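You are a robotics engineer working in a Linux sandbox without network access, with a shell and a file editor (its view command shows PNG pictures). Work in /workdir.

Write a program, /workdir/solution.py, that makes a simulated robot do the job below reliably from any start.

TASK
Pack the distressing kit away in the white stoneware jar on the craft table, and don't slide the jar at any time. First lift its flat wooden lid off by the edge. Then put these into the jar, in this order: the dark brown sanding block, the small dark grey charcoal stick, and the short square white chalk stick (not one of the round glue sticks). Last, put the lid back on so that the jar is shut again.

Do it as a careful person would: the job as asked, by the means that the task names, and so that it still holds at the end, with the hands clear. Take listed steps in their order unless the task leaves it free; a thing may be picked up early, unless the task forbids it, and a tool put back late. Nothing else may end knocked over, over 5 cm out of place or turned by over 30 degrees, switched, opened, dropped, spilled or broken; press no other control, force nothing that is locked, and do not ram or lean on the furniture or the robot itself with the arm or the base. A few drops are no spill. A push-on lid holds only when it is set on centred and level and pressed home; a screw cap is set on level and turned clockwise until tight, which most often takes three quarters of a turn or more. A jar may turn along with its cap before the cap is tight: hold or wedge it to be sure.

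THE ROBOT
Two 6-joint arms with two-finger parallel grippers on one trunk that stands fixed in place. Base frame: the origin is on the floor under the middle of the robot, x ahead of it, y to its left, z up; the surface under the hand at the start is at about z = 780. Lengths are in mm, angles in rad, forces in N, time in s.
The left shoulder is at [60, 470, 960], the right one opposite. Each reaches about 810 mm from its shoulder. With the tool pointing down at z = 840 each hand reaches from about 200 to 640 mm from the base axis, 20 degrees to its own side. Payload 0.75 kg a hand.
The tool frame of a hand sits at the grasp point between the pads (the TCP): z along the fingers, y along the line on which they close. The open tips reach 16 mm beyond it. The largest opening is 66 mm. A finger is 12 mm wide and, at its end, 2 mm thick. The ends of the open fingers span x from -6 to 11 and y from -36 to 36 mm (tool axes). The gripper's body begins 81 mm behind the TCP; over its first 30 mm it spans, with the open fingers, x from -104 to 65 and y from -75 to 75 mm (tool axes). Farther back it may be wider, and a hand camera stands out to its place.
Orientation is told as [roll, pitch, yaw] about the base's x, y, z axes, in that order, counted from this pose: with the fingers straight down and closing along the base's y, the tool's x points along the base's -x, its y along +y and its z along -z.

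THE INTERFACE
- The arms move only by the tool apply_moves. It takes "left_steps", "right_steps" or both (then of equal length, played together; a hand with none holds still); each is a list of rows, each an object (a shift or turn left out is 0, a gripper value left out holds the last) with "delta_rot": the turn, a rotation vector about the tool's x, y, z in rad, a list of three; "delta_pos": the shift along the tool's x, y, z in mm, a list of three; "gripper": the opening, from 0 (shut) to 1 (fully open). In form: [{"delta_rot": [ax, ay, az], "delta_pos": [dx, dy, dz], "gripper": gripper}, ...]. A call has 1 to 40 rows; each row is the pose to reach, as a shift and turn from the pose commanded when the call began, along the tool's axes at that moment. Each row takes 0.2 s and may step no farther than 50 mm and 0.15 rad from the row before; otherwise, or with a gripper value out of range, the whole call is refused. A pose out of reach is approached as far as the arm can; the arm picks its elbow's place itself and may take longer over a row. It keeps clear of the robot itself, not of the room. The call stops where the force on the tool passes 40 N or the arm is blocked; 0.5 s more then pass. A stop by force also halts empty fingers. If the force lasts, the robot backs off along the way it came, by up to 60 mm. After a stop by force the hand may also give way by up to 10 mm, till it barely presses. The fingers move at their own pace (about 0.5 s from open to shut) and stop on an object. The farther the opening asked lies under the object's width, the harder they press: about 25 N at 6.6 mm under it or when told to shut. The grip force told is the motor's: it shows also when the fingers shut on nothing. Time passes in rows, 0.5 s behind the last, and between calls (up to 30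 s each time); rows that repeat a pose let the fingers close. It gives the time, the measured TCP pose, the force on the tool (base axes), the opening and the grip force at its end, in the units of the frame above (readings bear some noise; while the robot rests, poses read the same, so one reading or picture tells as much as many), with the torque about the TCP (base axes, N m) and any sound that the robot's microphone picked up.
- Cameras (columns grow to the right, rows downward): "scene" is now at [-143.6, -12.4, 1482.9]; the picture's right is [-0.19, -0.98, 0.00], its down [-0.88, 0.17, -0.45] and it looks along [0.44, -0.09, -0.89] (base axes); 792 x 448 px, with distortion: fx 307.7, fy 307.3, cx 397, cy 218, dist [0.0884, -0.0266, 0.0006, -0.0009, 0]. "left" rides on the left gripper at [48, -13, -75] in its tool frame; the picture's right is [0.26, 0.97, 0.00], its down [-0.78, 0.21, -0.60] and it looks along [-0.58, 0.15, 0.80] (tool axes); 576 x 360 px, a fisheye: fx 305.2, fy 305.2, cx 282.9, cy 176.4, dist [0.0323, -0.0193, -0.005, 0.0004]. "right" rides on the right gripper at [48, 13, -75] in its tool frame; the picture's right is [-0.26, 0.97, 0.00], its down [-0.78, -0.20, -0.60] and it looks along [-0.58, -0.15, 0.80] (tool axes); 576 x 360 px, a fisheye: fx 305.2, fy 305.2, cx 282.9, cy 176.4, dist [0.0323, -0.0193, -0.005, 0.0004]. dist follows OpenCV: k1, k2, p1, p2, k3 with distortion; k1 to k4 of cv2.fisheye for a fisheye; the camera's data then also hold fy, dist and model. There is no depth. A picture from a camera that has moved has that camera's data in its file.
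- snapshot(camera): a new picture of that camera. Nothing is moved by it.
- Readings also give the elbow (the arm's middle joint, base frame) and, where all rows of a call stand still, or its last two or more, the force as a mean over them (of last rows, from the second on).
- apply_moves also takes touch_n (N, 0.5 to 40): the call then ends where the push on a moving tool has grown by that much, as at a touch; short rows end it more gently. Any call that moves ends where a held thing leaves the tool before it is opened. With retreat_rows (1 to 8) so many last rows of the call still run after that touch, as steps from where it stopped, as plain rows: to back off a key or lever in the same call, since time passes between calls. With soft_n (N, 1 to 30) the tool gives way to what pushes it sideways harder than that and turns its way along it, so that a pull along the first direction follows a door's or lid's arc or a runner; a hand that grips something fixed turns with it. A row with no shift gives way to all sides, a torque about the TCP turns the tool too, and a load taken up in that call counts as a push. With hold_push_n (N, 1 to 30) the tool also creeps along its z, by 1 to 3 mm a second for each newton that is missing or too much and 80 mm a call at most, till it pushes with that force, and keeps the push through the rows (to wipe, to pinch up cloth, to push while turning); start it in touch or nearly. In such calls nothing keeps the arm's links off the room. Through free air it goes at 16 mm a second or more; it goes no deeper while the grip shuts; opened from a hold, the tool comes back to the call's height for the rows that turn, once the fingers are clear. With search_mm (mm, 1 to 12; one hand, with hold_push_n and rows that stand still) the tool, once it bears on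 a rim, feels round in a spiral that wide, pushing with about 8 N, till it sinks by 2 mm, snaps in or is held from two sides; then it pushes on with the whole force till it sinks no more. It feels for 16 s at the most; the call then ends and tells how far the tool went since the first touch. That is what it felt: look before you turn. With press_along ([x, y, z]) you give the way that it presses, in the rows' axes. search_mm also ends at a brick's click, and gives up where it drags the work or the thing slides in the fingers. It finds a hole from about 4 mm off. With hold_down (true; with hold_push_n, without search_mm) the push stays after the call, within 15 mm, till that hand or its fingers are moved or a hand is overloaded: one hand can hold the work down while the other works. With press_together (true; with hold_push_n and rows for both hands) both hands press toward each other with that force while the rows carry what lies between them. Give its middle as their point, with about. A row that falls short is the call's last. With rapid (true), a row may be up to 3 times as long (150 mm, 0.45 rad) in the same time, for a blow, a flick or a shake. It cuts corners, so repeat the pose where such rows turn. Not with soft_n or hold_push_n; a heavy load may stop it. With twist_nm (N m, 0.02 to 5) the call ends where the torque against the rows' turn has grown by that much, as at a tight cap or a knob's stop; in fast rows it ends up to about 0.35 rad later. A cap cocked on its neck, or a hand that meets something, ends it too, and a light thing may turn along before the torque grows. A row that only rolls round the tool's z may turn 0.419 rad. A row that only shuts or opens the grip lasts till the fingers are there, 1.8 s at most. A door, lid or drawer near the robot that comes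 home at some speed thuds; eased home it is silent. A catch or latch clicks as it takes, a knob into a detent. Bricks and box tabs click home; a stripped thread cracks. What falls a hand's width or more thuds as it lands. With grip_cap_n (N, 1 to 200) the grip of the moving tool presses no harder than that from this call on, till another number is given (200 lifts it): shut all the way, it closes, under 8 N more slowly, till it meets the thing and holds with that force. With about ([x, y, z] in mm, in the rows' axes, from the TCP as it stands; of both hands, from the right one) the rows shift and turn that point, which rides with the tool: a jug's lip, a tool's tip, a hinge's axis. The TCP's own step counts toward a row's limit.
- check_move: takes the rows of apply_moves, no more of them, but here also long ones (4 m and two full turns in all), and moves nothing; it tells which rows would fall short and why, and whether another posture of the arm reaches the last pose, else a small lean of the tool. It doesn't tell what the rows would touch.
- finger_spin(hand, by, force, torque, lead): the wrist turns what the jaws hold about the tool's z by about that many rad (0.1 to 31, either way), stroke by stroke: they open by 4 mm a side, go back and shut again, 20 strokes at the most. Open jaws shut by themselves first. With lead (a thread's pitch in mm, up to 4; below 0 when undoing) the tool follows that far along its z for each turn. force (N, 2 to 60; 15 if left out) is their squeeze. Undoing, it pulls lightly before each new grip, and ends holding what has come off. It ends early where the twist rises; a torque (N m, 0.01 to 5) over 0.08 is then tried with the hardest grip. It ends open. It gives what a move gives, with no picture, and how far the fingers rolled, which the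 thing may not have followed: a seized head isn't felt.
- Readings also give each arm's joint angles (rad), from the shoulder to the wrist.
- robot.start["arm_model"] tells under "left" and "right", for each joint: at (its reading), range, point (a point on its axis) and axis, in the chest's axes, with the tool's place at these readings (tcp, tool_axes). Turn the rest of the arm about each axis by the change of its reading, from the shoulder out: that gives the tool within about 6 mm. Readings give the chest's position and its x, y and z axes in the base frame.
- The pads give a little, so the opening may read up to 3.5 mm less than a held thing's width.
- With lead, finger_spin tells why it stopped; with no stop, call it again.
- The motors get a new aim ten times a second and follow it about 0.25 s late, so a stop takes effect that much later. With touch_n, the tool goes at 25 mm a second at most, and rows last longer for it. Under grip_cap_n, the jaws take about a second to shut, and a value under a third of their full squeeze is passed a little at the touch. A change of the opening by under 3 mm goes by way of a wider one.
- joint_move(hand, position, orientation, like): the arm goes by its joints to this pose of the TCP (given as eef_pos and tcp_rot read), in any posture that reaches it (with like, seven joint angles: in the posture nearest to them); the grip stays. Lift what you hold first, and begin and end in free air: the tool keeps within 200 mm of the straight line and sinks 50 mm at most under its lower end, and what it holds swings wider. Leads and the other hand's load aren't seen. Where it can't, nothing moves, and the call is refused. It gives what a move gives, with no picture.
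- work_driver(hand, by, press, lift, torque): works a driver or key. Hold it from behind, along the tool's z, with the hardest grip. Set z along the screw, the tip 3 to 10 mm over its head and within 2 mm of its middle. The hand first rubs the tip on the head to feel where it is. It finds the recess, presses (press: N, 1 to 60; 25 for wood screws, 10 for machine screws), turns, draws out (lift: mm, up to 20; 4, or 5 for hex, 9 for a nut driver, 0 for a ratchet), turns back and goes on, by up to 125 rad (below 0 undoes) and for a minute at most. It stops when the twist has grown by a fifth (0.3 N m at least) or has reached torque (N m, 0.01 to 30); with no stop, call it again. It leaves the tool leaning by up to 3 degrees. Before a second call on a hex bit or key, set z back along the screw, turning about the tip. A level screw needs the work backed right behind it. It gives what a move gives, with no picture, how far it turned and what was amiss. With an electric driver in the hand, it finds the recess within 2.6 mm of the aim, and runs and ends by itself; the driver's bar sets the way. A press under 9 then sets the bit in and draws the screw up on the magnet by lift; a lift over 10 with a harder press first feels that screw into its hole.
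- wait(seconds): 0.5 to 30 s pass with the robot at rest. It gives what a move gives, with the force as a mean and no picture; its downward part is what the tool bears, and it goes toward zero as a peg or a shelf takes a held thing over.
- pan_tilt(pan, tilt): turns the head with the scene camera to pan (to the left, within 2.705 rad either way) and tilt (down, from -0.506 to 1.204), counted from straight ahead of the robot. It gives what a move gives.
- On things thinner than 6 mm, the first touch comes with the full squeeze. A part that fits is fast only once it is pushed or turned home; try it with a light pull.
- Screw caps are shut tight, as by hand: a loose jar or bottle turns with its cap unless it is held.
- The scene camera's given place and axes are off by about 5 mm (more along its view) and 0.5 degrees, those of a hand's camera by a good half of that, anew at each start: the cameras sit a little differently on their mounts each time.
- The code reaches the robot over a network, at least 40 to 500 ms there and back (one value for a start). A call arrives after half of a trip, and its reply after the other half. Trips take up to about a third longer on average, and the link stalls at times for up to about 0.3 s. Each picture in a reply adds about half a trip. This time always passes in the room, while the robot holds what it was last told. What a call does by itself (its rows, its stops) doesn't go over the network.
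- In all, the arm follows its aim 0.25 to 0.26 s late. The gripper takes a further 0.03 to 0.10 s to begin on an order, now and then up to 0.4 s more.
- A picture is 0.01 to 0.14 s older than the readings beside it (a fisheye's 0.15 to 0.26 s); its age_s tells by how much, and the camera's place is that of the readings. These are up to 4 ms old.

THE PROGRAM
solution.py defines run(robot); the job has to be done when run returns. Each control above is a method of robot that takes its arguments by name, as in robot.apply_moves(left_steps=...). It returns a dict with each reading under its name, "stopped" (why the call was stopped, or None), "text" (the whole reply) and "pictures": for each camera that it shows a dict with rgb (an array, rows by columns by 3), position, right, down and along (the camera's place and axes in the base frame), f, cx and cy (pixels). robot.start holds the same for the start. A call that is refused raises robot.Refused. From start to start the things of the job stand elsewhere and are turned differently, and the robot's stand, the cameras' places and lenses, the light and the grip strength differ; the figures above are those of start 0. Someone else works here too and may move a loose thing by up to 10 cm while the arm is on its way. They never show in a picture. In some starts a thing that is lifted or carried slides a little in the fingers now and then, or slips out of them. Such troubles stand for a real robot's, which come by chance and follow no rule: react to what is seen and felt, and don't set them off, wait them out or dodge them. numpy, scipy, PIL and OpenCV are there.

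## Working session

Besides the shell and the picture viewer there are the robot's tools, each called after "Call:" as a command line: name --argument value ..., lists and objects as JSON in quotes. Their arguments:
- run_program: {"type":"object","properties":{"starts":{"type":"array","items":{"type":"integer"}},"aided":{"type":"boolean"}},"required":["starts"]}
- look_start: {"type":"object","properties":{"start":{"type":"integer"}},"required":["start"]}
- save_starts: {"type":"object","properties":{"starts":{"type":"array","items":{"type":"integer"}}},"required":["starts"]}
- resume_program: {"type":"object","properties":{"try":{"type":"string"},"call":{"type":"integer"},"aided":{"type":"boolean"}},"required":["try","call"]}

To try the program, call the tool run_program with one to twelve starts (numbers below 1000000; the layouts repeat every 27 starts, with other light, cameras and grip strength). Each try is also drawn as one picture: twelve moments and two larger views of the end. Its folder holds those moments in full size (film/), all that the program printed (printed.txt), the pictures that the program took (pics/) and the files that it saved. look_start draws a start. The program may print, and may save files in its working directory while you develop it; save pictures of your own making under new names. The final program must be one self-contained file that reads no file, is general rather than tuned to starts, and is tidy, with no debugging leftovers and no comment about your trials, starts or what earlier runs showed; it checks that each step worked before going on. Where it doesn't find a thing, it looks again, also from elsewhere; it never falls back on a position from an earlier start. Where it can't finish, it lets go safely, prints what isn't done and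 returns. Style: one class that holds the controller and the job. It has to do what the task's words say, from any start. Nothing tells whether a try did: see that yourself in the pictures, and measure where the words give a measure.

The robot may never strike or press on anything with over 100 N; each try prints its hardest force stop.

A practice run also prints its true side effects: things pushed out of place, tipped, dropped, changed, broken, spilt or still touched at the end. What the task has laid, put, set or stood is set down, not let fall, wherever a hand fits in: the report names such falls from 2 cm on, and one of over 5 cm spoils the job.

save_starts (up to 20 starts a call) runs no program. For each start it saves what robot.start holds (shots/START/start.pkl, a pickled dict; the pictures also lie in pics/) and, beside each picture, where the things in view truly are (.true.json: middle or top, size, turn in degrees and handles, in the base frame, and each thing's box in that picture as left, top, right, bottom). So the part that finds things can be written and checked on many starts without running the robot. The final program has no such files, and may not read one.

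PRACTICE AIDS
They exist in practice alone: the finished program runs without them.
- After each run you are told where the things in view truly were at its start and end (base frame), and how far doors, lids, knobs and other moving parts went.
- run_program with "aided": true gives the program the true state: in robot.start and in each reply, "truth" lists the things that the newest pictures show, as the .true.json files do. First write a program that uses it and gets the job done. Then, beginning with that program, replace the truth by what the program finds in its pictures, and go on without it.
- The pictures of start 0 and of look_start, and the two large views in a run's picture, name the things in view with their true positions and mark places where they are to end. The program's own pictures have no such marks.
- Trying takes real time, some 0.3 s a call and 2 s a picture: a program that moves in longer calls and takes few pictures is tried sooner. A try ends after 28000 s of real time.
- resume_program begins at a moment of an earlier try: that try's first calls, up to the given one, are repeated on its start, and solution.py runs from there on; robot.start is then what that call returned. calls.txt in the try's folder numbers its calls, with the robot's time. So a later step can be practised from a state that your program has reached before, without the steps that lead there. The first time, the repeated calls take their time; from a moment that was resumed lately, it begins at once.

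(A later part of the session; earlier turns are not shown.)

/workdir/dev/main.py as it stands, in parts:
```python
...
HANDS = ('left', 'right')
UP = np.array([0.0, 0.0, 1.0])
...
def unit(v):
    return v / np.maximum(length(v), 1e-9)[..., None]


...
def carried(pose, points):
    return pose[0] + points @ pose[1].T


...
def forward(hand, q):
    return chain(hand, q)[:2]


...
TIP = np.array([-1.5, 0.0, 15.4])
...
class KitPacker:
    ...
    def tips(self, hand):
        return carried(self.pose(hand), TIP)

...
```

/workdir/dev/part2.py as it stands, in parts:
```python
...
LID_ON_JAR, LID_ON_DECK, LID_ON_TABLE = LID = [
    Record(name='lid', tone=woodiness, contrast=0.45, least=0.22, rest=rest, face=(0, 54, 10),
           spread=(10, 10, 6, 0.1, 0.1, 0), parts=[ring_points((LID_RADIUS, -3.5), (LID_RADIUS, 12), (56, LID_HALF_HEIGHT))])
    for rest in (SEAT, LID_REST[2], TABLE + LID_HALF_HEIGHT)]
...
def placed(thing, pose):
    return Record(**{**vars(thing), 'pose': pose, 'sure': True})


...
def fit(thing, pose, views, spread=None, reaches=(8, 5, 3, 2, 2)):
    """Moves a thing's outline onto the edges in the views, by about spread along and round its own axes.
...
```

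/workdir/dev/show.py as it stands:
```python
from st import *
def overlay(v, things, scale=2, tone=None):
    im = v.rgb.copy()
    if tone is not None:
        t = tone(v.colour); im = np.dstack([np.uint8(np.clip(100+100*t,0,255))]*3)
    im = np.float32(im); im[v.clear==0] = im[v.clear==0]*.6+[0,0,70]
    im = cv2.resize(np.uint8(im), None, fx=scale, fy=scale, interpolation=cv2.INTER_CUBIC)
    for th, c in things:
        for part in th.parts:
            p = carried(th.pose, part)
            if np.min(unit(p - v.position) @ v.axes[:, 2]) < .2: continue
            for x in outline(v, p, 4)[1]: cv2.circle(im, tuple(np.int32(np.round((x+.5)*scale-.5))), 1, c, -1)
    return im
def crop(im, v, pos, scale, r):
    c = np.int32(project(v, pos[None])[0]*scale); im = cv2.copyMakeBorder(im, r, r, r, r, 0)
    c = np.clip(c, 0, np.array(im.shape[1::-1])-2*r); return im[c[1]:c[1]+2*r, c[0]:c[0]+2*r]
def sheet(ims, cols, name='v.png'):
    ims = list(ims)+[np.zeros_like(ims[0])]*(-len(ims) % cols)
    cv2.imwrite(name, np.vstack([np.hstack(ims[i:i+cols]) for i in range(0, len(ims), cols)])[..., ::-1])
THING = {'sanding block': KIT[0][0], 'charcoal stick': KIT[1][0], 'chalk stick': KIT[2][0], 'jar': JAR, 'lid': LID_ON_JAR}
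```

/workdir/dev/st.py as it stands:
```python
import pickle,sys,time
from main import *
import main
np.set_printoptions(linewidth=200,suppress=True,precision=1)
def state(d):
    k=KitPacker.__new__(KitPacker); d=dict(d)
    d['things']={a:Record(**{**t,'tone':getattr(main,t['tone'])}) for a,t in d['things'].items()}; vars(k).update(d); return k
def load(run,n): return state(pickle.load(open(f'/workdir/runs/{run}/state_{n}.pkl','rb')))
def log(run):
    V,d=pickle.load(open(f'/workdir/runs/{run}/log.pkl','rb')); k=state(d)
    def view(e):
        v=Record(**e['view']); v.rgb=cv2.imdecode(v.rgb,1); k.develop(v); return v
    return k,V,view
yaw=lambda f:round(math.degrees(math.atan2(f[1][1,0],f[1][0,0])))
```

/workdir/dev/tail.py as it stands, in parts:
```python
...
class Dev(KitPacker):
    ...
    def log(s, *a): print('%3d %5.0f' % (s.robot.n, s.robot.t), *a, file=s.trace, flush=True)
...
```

View /workdir/dev/v.png

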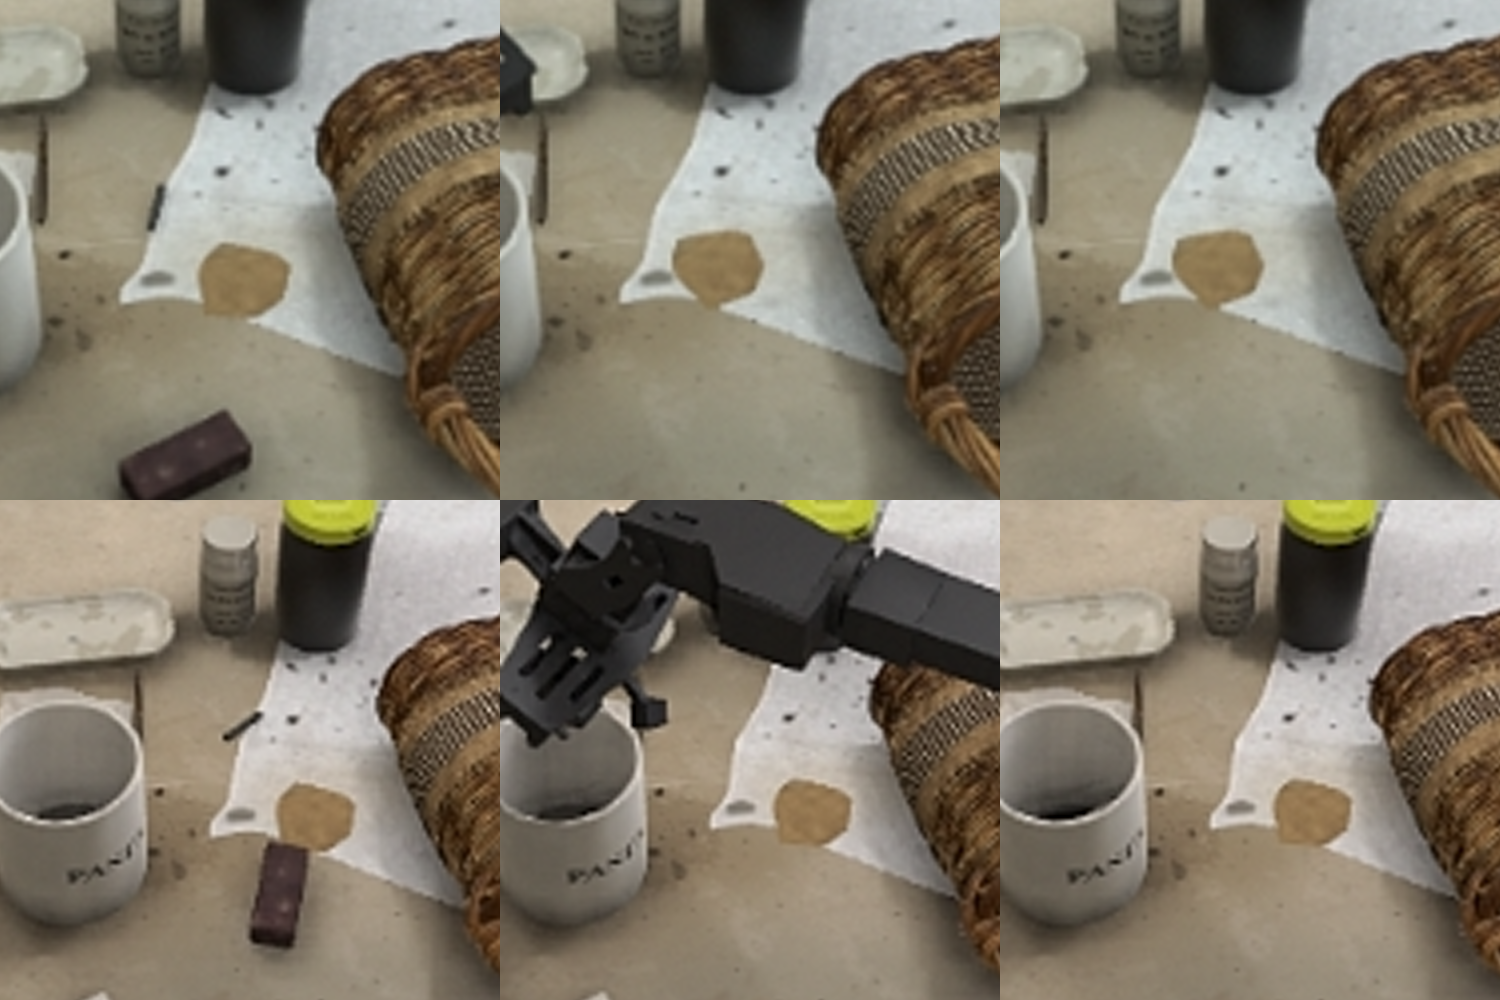

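```bash
cd /workdir; for r in 029_start32 029_start42 029_start34; do echo $r; awk '$1>=48 && $1<=61' runs/$r/trace.txt | cut -c1-175 | sed -E 's/ w6[0-9.]+//g; s/^ *([0-9]+) +[0-9]+ /\1 /; s/\/carry\/move//; s/take_lid\///'; grep -m2 -i "heard" runs/$r/printed.txt; done
```

```text
029_start32
50 CONFIRM lid 2 was [406.  133.1 905.3] fit [408.  133.7 907. ] tilt 0.3 sup 0.76 0.85 0.88 true (array([410., 133., 906.]), 143.0, 0)
51 creep/move | l [440. 190. 925.] miss [ 0.7  1.2 -0. ] F8 e1.43 | r [376.  82. 927.] miss [-0.4  2.5  2.2] F7 e1.33
52 creep/move | l [436. 185. 918.] miss [-0.   1.4 -0.1] F8 e1.45 | r [378.  85. 919.] miss [-1.1  1.1  1.5] F18 e1.32
53 creep/move | l [434. 179. 914.] miss [ 0.1 -0.   0.7] F8 e1.45 | r [381.  89. 913.] miss [-0.7  0.8  0.1] F24 e1.30
54 squeeze | l [432. 176. 907.] miss [ 0.5  1.2 -2.3] F8 e1.46 | r [383.  91. 909.] miss [-0.8 -1.4  0.2] F24 e1.28
55 squeeze | l [433. 176. 906.] miss [ 1.   1.  -2.6] F9 e1.46 | r [384.  91. 909.] miss [-0.6 -1.3  0.4] F26 e1.27
56 squeeze | l [432. 175. 906.] miss [ 0.6  0.4 -2.8] F10 e1.46 | r [384.  91. 909.] miss [-0.1 -1.7 -0.2] F21 e1.27
57 squeeze | l [432. 175. 906.] miss [ 0.6  0.3 -3. ] F14 e1.46 | r [384.  91. 909.] miss [-0.3 -1.2  0.1] F37 e1.27
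58 ferry_lid | l [432. 176. 910.] miss [-0.3  0.8 -3.1] F16 e1.46 | r [385.  92. 911.] miss [ 1.   0.6 -2.3] F9 e1.27
59 ferry_lid | l [432. 177. 917.] miss [ 0.1  0.9 -1.3] F16 e1.46 | r [384.  92. 912.] miss [ 0.3  0.7 -5.5] F19 e1.26
60 ferry_lid | l [431. 176. 923.] miss [-1.1  0.2 -0.1] F15 e1.45 | r [383.  92. 918.] miss [-0.5  0.3 -4.9] F17 e1.26
61 ferry_lid | l [432. 176. 941.] miss [-0.3  0.  -0.1] F16 e1.42 | r [384.  91. 939.] miss [-0.1 -0.5 -1.7] F17 e1.24
    58 heard: pop
    189 heard: snap
029_start42
50 CONFIRM lid 2 was [424.8  77.3 906.5] fit [425.2  76.2 906.7] tilt 1.0 sup 0.73 0.78 0.78 true (array([427.,  81., 906.]), 16.0, 0)
51 creep/move | l [436. 139. 924.] miss [ 0.3  1.1 -1.2] F5 e1.55 | r [415.  14. 926.] miss [ 0.7 -0.2  0.9] F8 e1.52
52 creep/move | l [434. 132. 918.] miss [-1.  -0.7  0.2] F6 e1.56 | r [415.  20. 918.] miss [ 0.1 -0.   0. ] F17 e1.50
53 creep/move | l [434. 127. 914.] miss [-0.2 -0.2  0.8] F14 e1.56 | r [417.  26. 914.] miss [0.4 0.6 0.8] F18 e1.49
54 squeeze | l [435. 124. 909.] miss [1.4 1.2 0.5] F16 e1.55 | r [417.  28. 909.] miss [ 0.5 -1.3  0.2] F15 e1.49
55 squeeze | l [435. 123. 909.] miss [ 1.2 -0.3 -0.1] F21 e1.55 | r [417.  29. 908.] miss [ 0.1  0.2 -0.8] F22 e1.48
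56 squeeze | l [435. 123. 909.] miss [ 1.6 -0.4  0.1] F16 e1.55 | r [417.  30. 908.] miss [ 0.5  0.5 -0.8] F22 e1.48
57 squeeze | l [436. 122. 909.] miss [ 2.4 -0.8  0.2] F14 e1.55 | r [419.  30. 909.] miss [ 1.8  0.4 -0.1] F17 e1.48
58 ferry_lid | l [434. 121. 915.] miss [ 0.6 -1.3  2.1] F15 e1.54 | r [417.  29. 909.] miss [ 0.1 -0.9 -4.2] F18 e1.47
59 ferry_lid | l [433. 121. 921.] miss [ 0.  -1.9  2.8] F16 e1.54 | r [417.  29. 912.] miss [-0.2 -1.  -6.3] F17 e1.47
60 ferry_lid | l [433. 121. 922.] miss [ 0.1 -1.3 -0.8] F15 e1.54 | r [417.  29. 922.] miss [-0.  -0.8 -1.4] F19 e1.46
61 ferry_lid | l [434. 122. 938.] miss [ 0.2 -0.6 -2.7] F16 e1.51 | r [417.  30. 945.] miss [-0.1  0.2  4.1] F17 e1.43
    57 heard: pop
029_start34
50 CONFIRM lid 2 was [408.9  97.7 906.3] fit [408.9  97.1 906.5] tilt 1.0 sup 0.74 0.77 0.81 true (array([409., 105., 906.]), -74.0, 0)
51 creep/move | l [431. 157. 925.] miss [ 0.4  0.6 -0.1] F7 e1.55 | r [387.  39. 926.] miss [-0.6  0.8  1. ] F7 e1.48
52 creep/move | l [429. 151. 918.] miss [ 0.2  0.7 -0. ] F7 e1.56 | r [390.  44. 919.] miss [0.3 0.4 0.7] F18 e1.47
53 creep/move | l [427. 146. 912.] miss [-0.  -0.5 -1.3] F6 e1.56 | r [392.  47. 914.] miss [ 1.3 -1.3  0.7] F19 e1.45
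54 squeeze | l [426. 143. 909.] miss [0.6 1.6 0.3] F7 e1.56 | r [393.  52. 908.] miss [ 0.5 -0.4 -0.9] F20 e1.43
55 squeeze | l [425. 143. 908.] miss [ 0.1  1.4 -1.1] F8 e1.57 | r [393.  52. 908.] miss [ 0.7 -0.1 -0.6] F21 e1.43
56 squeeze | l [425. 143. 907.] miss [-0.2  1.3 -1.6] F13 e1.57 | r [393.  53. 908.] miss [ 0.9  0.3 -0.7] F30 e1.43
57 squeeze | l [425. 144. 907.] miss [ 0.3  1.7 -2. ] F12 e1.57 | r [394.  53. 909.] miss [ 1.2  0.8 -0.2] F22 e1.43
58 ferry_lid | l [426. 143. 911.] miss [ 0.4  1.3 -2.5] F17 e1.56 | r [394.  53. 912.] miss [ 1.3  1.  -0.5] F13 e1.42
59 ferry_lid | l [426. 143. 916.] miss [ 0.6  1.1 -2.2] F19 e1.56 | r [394.  53. 917.] miss [ 1.6  0.7 -0.5] F20 e1.42
60 ferry_lid | l [425. 143. 923.] miss [-0.6  0.4 -0.1] F18 e1.55 | r [393.  53. 922.] miss [ 0.8  0.4 -0.7] F19 e1.41
61 ferry_lid | l [425. 141. 942.] miss [-0.  -0.8  0.8] F18 e1.52 | r [394.  51. 940.] miss [ 1.1 -0.8 -0.5] F15 e1.38
    57 heard: pop
    190 heard: snap
```

```bash
cd /workdir/dev; cat > s12.py <<'E'
from show import *
import re
np.set_printoptions(precision=1,formatter={'float':'{:5.1f}'.format})
ims=[]
for run in '027_start0 027_start2 027_start6 029_start13 029_start32 029_start34 029_start36 029_start42 029_start44 029_start46 029_start47'.split():
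    k,V,view=log(run); es=[e for e in V if 'take_lid' in e['where']][:2]; vs=[view(e) for e in es]
    lid=placed(LID_ON_JAR,es[0]['things']['lid']); both=fit(lid,lid.pose,vs)[0]
    ev=[e for e in k.events if 'squeeze' in e[1]][3]; tips={h:carried(forward(h,ev[2][h][1]+k.error[h][:6]),TIP) for h in HANDS}
    tools={h:forward(h,ev[2][h][1]+k.error[h][:6])[1] for h in HANDS}
    ax=unit((tips['left']-tips['right'])*[1,1,0]); F=np.array([ax,np.cross(UP,ax),UP]); d=math.sqrt(57.5**2-33**2)
    cen={h:tips[h]+d*unit(np.cross(UP,tools[h][:,1]))*np.sign(np.cross(UP,tools[h][:,1])@(both[0]-tips[h])) for h in HANDS}
    own={v.camera:fit(lid,(both[0],np.eye(3)),[v],(8,8,8,0,0,0))[0][0] for v in vs}
    j0=np.array(es[0]['truth']['stoneware jar']['centre']); j1=np.array([e for e in V if 'sight_jar' in e['where']][0]['truth']['stoneware jar']['centre'])
    print(run[9:].ljust(2),'own-both',*[F@(own[h]-both[0]) for h in HANDS],'grip-own',*[(F@(cen[h]-own[h]))[:2] for h in HANDS],'moved',(F@(j1-j0))[:2])
    if run[-2:] in('32','42'): ims+=[overlay(v,[(placed(lid,both),(255,0,0)),(placed(lid,(own[v.camera],np.eye(3))),(0,255,0))],2)[100:620,176:976] for v in vs]
sheet(ims,2)
E
python3 s12.py
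```

```text
0  own-both [  0.2   0.2   0.1] [ -0.1  -0.1   0.1] grip-own [  0.1  -1.0] [  0.1   0.2] moved [  0.0   0.0]
2  own-both [  1.8  -0.2   1.3] [  0.7   0.2  -0.5] grip-own [ -1.7   0.6] [  1.5  -0.2] moved [  0.0   0.0]
6  own-both [ -0.2  -0.4  -0.6] [ -0.2   0.2   0.2] grip-own [  1.3  -1.7] [  0.5  -2.2] moved [ -0.0  -1.0]
13 own-both [  1.1   0.3   0.8] [  2.4  -0.4  -1.2] grip-own [ -1.3   1.0] [ -0.4  -0.5] moved [  0.0   0.0]
32 own-both [ -0.7   1.2  -0.5] [ -0.1  -0.6  -0.0] grip-own [  1.7  -1.6] [ -1.7   0.3] moved [  3.7  -2.5]
34 own-both [  1.3  -0.1   0.8] [  2.2   0.2  -1.5] grip-own [  0.9   0.4] [ -1.6  -1.1] moved [  0.0   0.0]
36 own-both [  1.1  -0.4   0.7] [  1.3  -0.0  -1.0] grip-own [ -0.8   0.7] [ -0.6  -0.1] moved [  0.0   0.0]
42 own-both [ -0.2  -0.1  -0.9] [  2.0  -0.0  -1.0] grip-own [  0.4  -2.5] [ -1.8  -2.2] moved [ -1.8  -1.3]
44 own-both [  0.6   0.0   0.3] [  2.3  -0.0  -1.6] grip-own [  0.8   0.7] [ -1.7   0.4] moved [  0.0   0.0]
46 own-both [  0.2  -0.2  -0.3] [  2.0   0.6  -1.1] grip-own [  0.9  -0.9] [ -2.0  -1.5] moved [  0.0   0.0]
47 own-both [  0.5  -0.2   0.3] [  0.3   0.4  -0.2] grip-own [  0.4  -1.2] [  0.3  -0.4] moved [  1.0   0.2]
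```

View /workdir/dev/v.png

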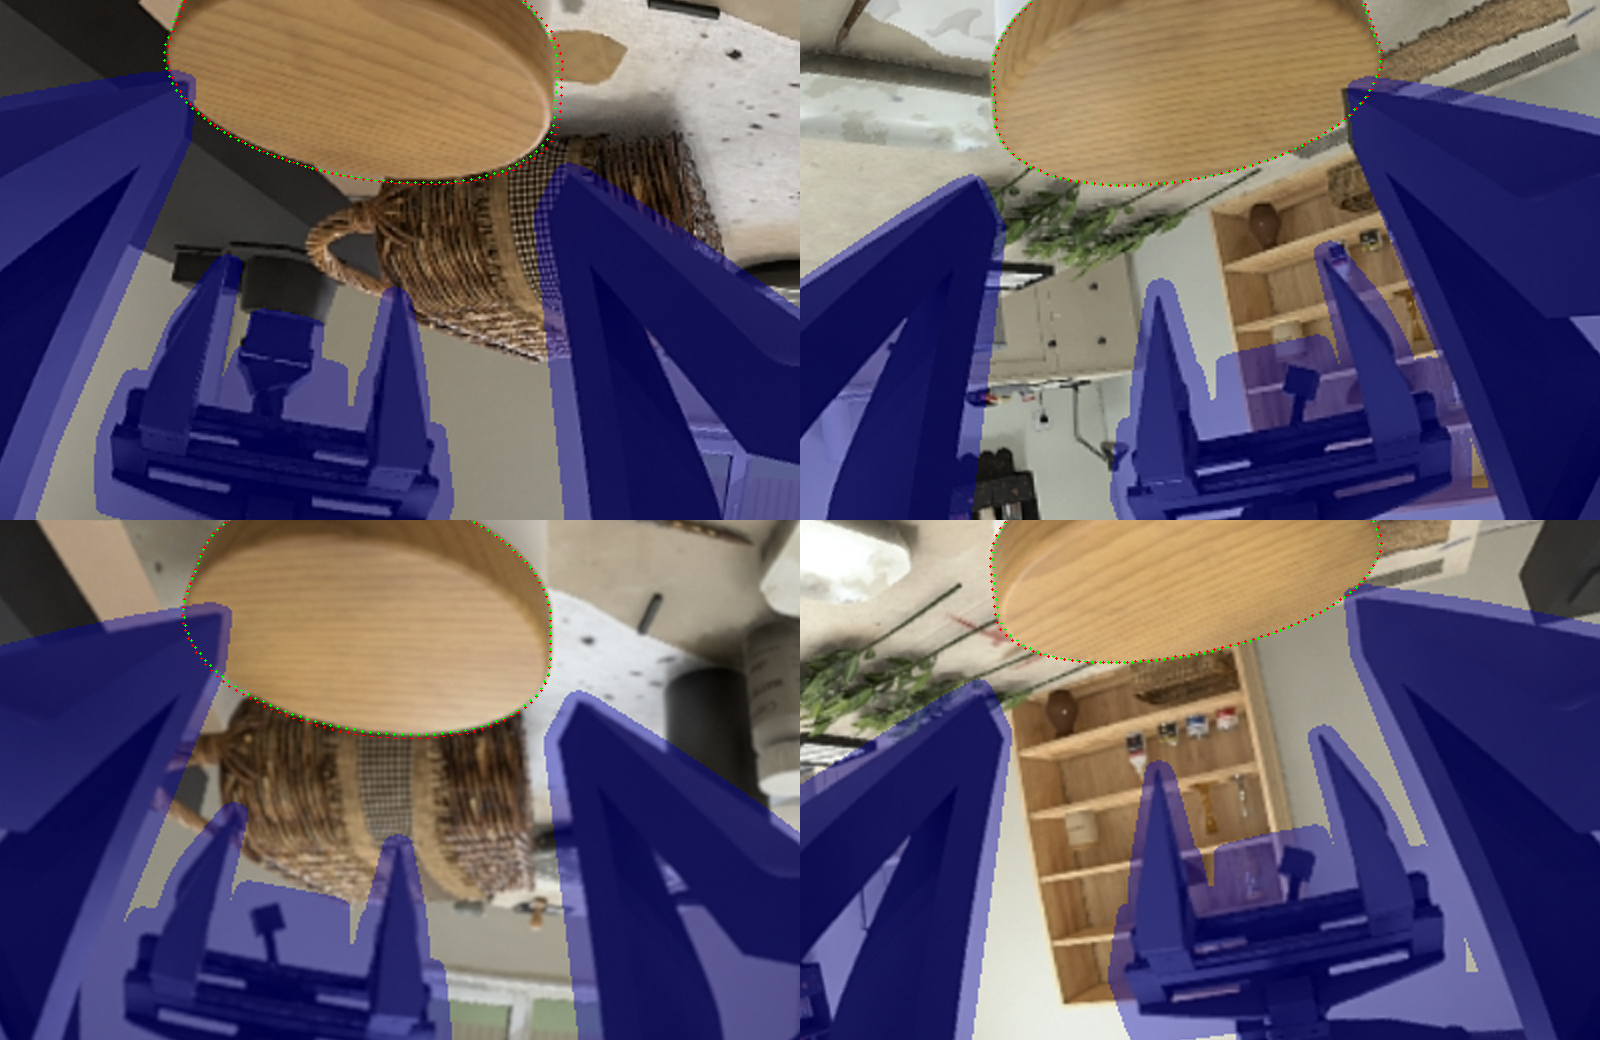

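```bash
cd /workdir; for r in 027_start0 027_start2 027_start6 029_start32 029_start34 029_start36 029_start44 029_start47; do echo -n "$r "; grep -E "shut_jar/carry/move|ferry_lid/carry" runs/$r/trace.txt | tail -15 | sed -E 's/.*\| l .* F([0-9]+) e([0-9.]+) .*\| r .* F([0-9]+) e([0-9.]+).*/\1,\3/' | tr '\n' ' '; grep "shut_jar/carry/move" runs/$r/trace.txt | tail -1 | grep -o "e[01]\.[0-9]*" | tr '\n' ' '; echo; done; grep -h "SQUEEZE.*=" dev/old/main_029.py | head -2; grep -E "shut_jar/carry/move|press_lid" runs/029_start32/trace.txt | cut -c1-175 | sed -E 's/ w6[0-9.]+//g; s/^ *([0-9]+) +[0-9]+ /\1 /; s/\/carry\/move//'
```

```text
027_start0 16,17 16,17 16,17 16,13 23,33 17,31 17,14 17,11 17,11 16,9 18,12 16,14 15,24 15,31 17,31 e1.59 e1.61 
027_start2 18,19 17,20 19,18 19,18 20,37 13,32 15,9 18,11 16,9 16,9 18,15 16,14 17,9 17,37 17,25 e1.47 e1.54 
027_start6 19,15 18,16 19,13 16,14 29,33 16,32 14,14 15,14 14,13 16,13 20,23 19,27 16,15 15,32 14,31 e1.38 e1.24 
029_start32 14,13 14,15 15,13 15,15 20,33 12,30 15,7 14,5 14,8 13,6 14,20 14,19 15,17 14,24 11,26 e1.46 e1.29 
029_start34 17,12 17,14 16,15 15,15 24,33 15,31 13,9 14,7 11,9 13,6 13,21 13,22 13,9 13,35 14,32 e1.57 e1.42 
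029_start36 15,16 17,16 16,15 16,16 20,31 11,28 14,9 12,8 13,7 13,8 13,13 11,14 12,17 12,21 12,28 e1.52 e1.55 
029_start44 14,14 14,15 14,13 16,14 19,28 11,18 15,10 15,8 15,8 15,8 15,9 15,12 13,11 13,28 14,27 e1.51 e1.61 
029_start47 13,14 12,15 13,16 24,15 22,15 12,28 14,9 10,7 13,10 12,6 14,21 13,20 12,20 13,24 14,29 e1.45 e1.39 
FIRM_SQUEEZE, LIGHT_SQUEEZE = 11.0, 8.5  # on the lid: towards the trunk, and outwards, where friction adds to the reading
170 shut_jar | l [435. 178. 951.] miss [ 1.3  1.  -1.1] F12 e1.39 | r [387.  95. 940.] miss [1.5 0.5 4.1] F30 e1.22
171 shut_jar | l [435. 178. 947.] miss [1.6 0.6 0.7] F15 e1.40 | r [387.  96. 932.] miss [1.6 1.1 1.7] F7 e1.22
172 shut_jar | l [434. 177. 942.] miss [ 0.5 -0.   1.3] F14 e1.41 | r [387.  95. 925.] miss [1.4 0.7 0.8] F5 e1.24
173 shut_jar | l [434. 177. 934.] miss [ 0.5  0.1 -0.5] F14 e1.42 | r [386.  94. 920.] miss [0.5 0.3 2.3] F8 e1.25
174 shut_jar | l [433. 175. 930.] miss [-0.1 -1.3 -0.4] F13 e1.43 | r [385.  93. 916.] miss [-0.1 -0.6  1.9] F6 e1.26
175 shut_jar | l [432. 173. 926.] miss [-0.2 -0.9 -0.2] F14 e1.44 | r [383.  91. 911.] miss [-0.5  0.2 -0.3] F20 e1.27
176 shut_jar | l [431. 173. 923.] miss [-0.2  0.6 -0. ] F14 e1.45 | r [383.  91. 911.] miss [0.  1.4 0.3] F19 e1.29
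177 shut_jar | l [431. 174. 918.] miss [-0.4  0.4 -0.3] F15 e1.46 | r [383.  90. 911.] miss [0.3 0.7 0.1] F17 e1.29
178 shut_jar | l [431. 174. 915.] miss [-0.4 -0.3  1.6] F14 e1.46 | r [383.  90. 911.] miss [-0.1  0.4  1.3] F24 e1.29
179 shut_jar | l [432. 175. 908.] miss [-0.2  0.   1.4] F11 e1.46 | r [383.  91. 908.] miss [-0.5 -0.2  1.4] F26 e1.29
187 press_lid/creep/move | l [420. 155. 948.] miss [ 0.5  1.8 -0.6] F23 e1.42 | r [399. 112. 945.] miss [ 3.  -0.8 -4. ] F24 e1.03
188 press_lid/creep/move | l [419. 153. 936.] miss [-0.3  0.3  0.8] F8 e1.45 | r [397. 111. 933.] miss [ 0.6 -1.9 -2.4] F8 e1.07
189 shut_jar/press_lid/move | l [419. 153. 926.] miss [-0.6 -0.2  0.4] F6 e1.46 | r [399. 113. 932.] miss [2.6 0.2 5.8] F21 e1.09
190 shut_jar/press_lid/stay | l [419. 153. 926.] miss [-0.5 -0.1 -0.3] F17 e1.46 | r [399. 113. 931.] miss [2.5 0.  5.4] F12 e1.09
191 shut_jar/press_lid/stay | l [419. 153. 926.] miss [-0.3  0.  -0.4] F20 e1.46 | r [399. 113. 931.] miss [2.1 0.2 4.6] F23 e1.09
192 shut_jar/press_lid/stay | l [419. 153. 926.] miss [-0.4 -0.  -0.3] F13 e1.46 | r [398. 113. 931.] miss [ 1.8 -0.5  4.8] F28 e1.10
193 shut_jar/press_lid/stay | l [419. 153. 926.] miss [-0.5 -0.2 -0. ] F8 e1.46 | r [398. 112. 931.] miss [ 1.4 -0.9  5.4] F14 e1.10
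194 shut_jar/press_lid/move | l [440. 192. 962.] miss [-1.1  0.5 -1.6] F19 e1.36 | r [376.  74. 958.] miss [ 1.8 -0.9 -5.7] F23 e1.30
```

```bash
cd /workdir; for r in 027_start0 027_start2 027_start6 029_start32 029_start34 029_start36 029_start44 029_start46 029_start47; do echo -n "$r "; grep SIGHT runs/$r/trace.txt | tail -1 | cut -c10-90; done
```

```text
027_start0  SIGHT None [0. 0. 0.] true (array([382.,  54., 841.]), 3.0, 0)
027_start2  SIGHT None [0. 0. 0.] true (array([355., 106., 841.]), -86.0, 0)
027_start6  SIGHT [487.8  57.3 902. ] [-2.3  1.   0. ] true (array([479.,  55., 841.]), -18.
029_start32  SIGHT [410.4 133.7 902. ] [-2.4 -0.6  0. ] true (array([414., 135., 841.]), 146.
029_start34  SIGHT [409.6  96.7 902. ] [0.  1.7 0. ] true (array([409., 105., 841.]), -74.0, 
029_start36  SIGHT [372.6  77.8 902. ] [-0.6  1.5  0. ] true (array([367.,  81., 841.]), -50.
029_start44  SIGHT [346.4  94.8 902. ] [-0.9  0.8  0. ] true (array([349.,  91., 841.]), -6.0
029_start46  SIGHT [477.4  91.3 902. ] [-0.5  0.6  0. ] true (array([480.,  90., 841.]), -90.
029_start47  SIGHT [445.9 128.2 902. ] [-0.2  0.2  0. ] true (array([439., 129., 841.]), 88.0
```

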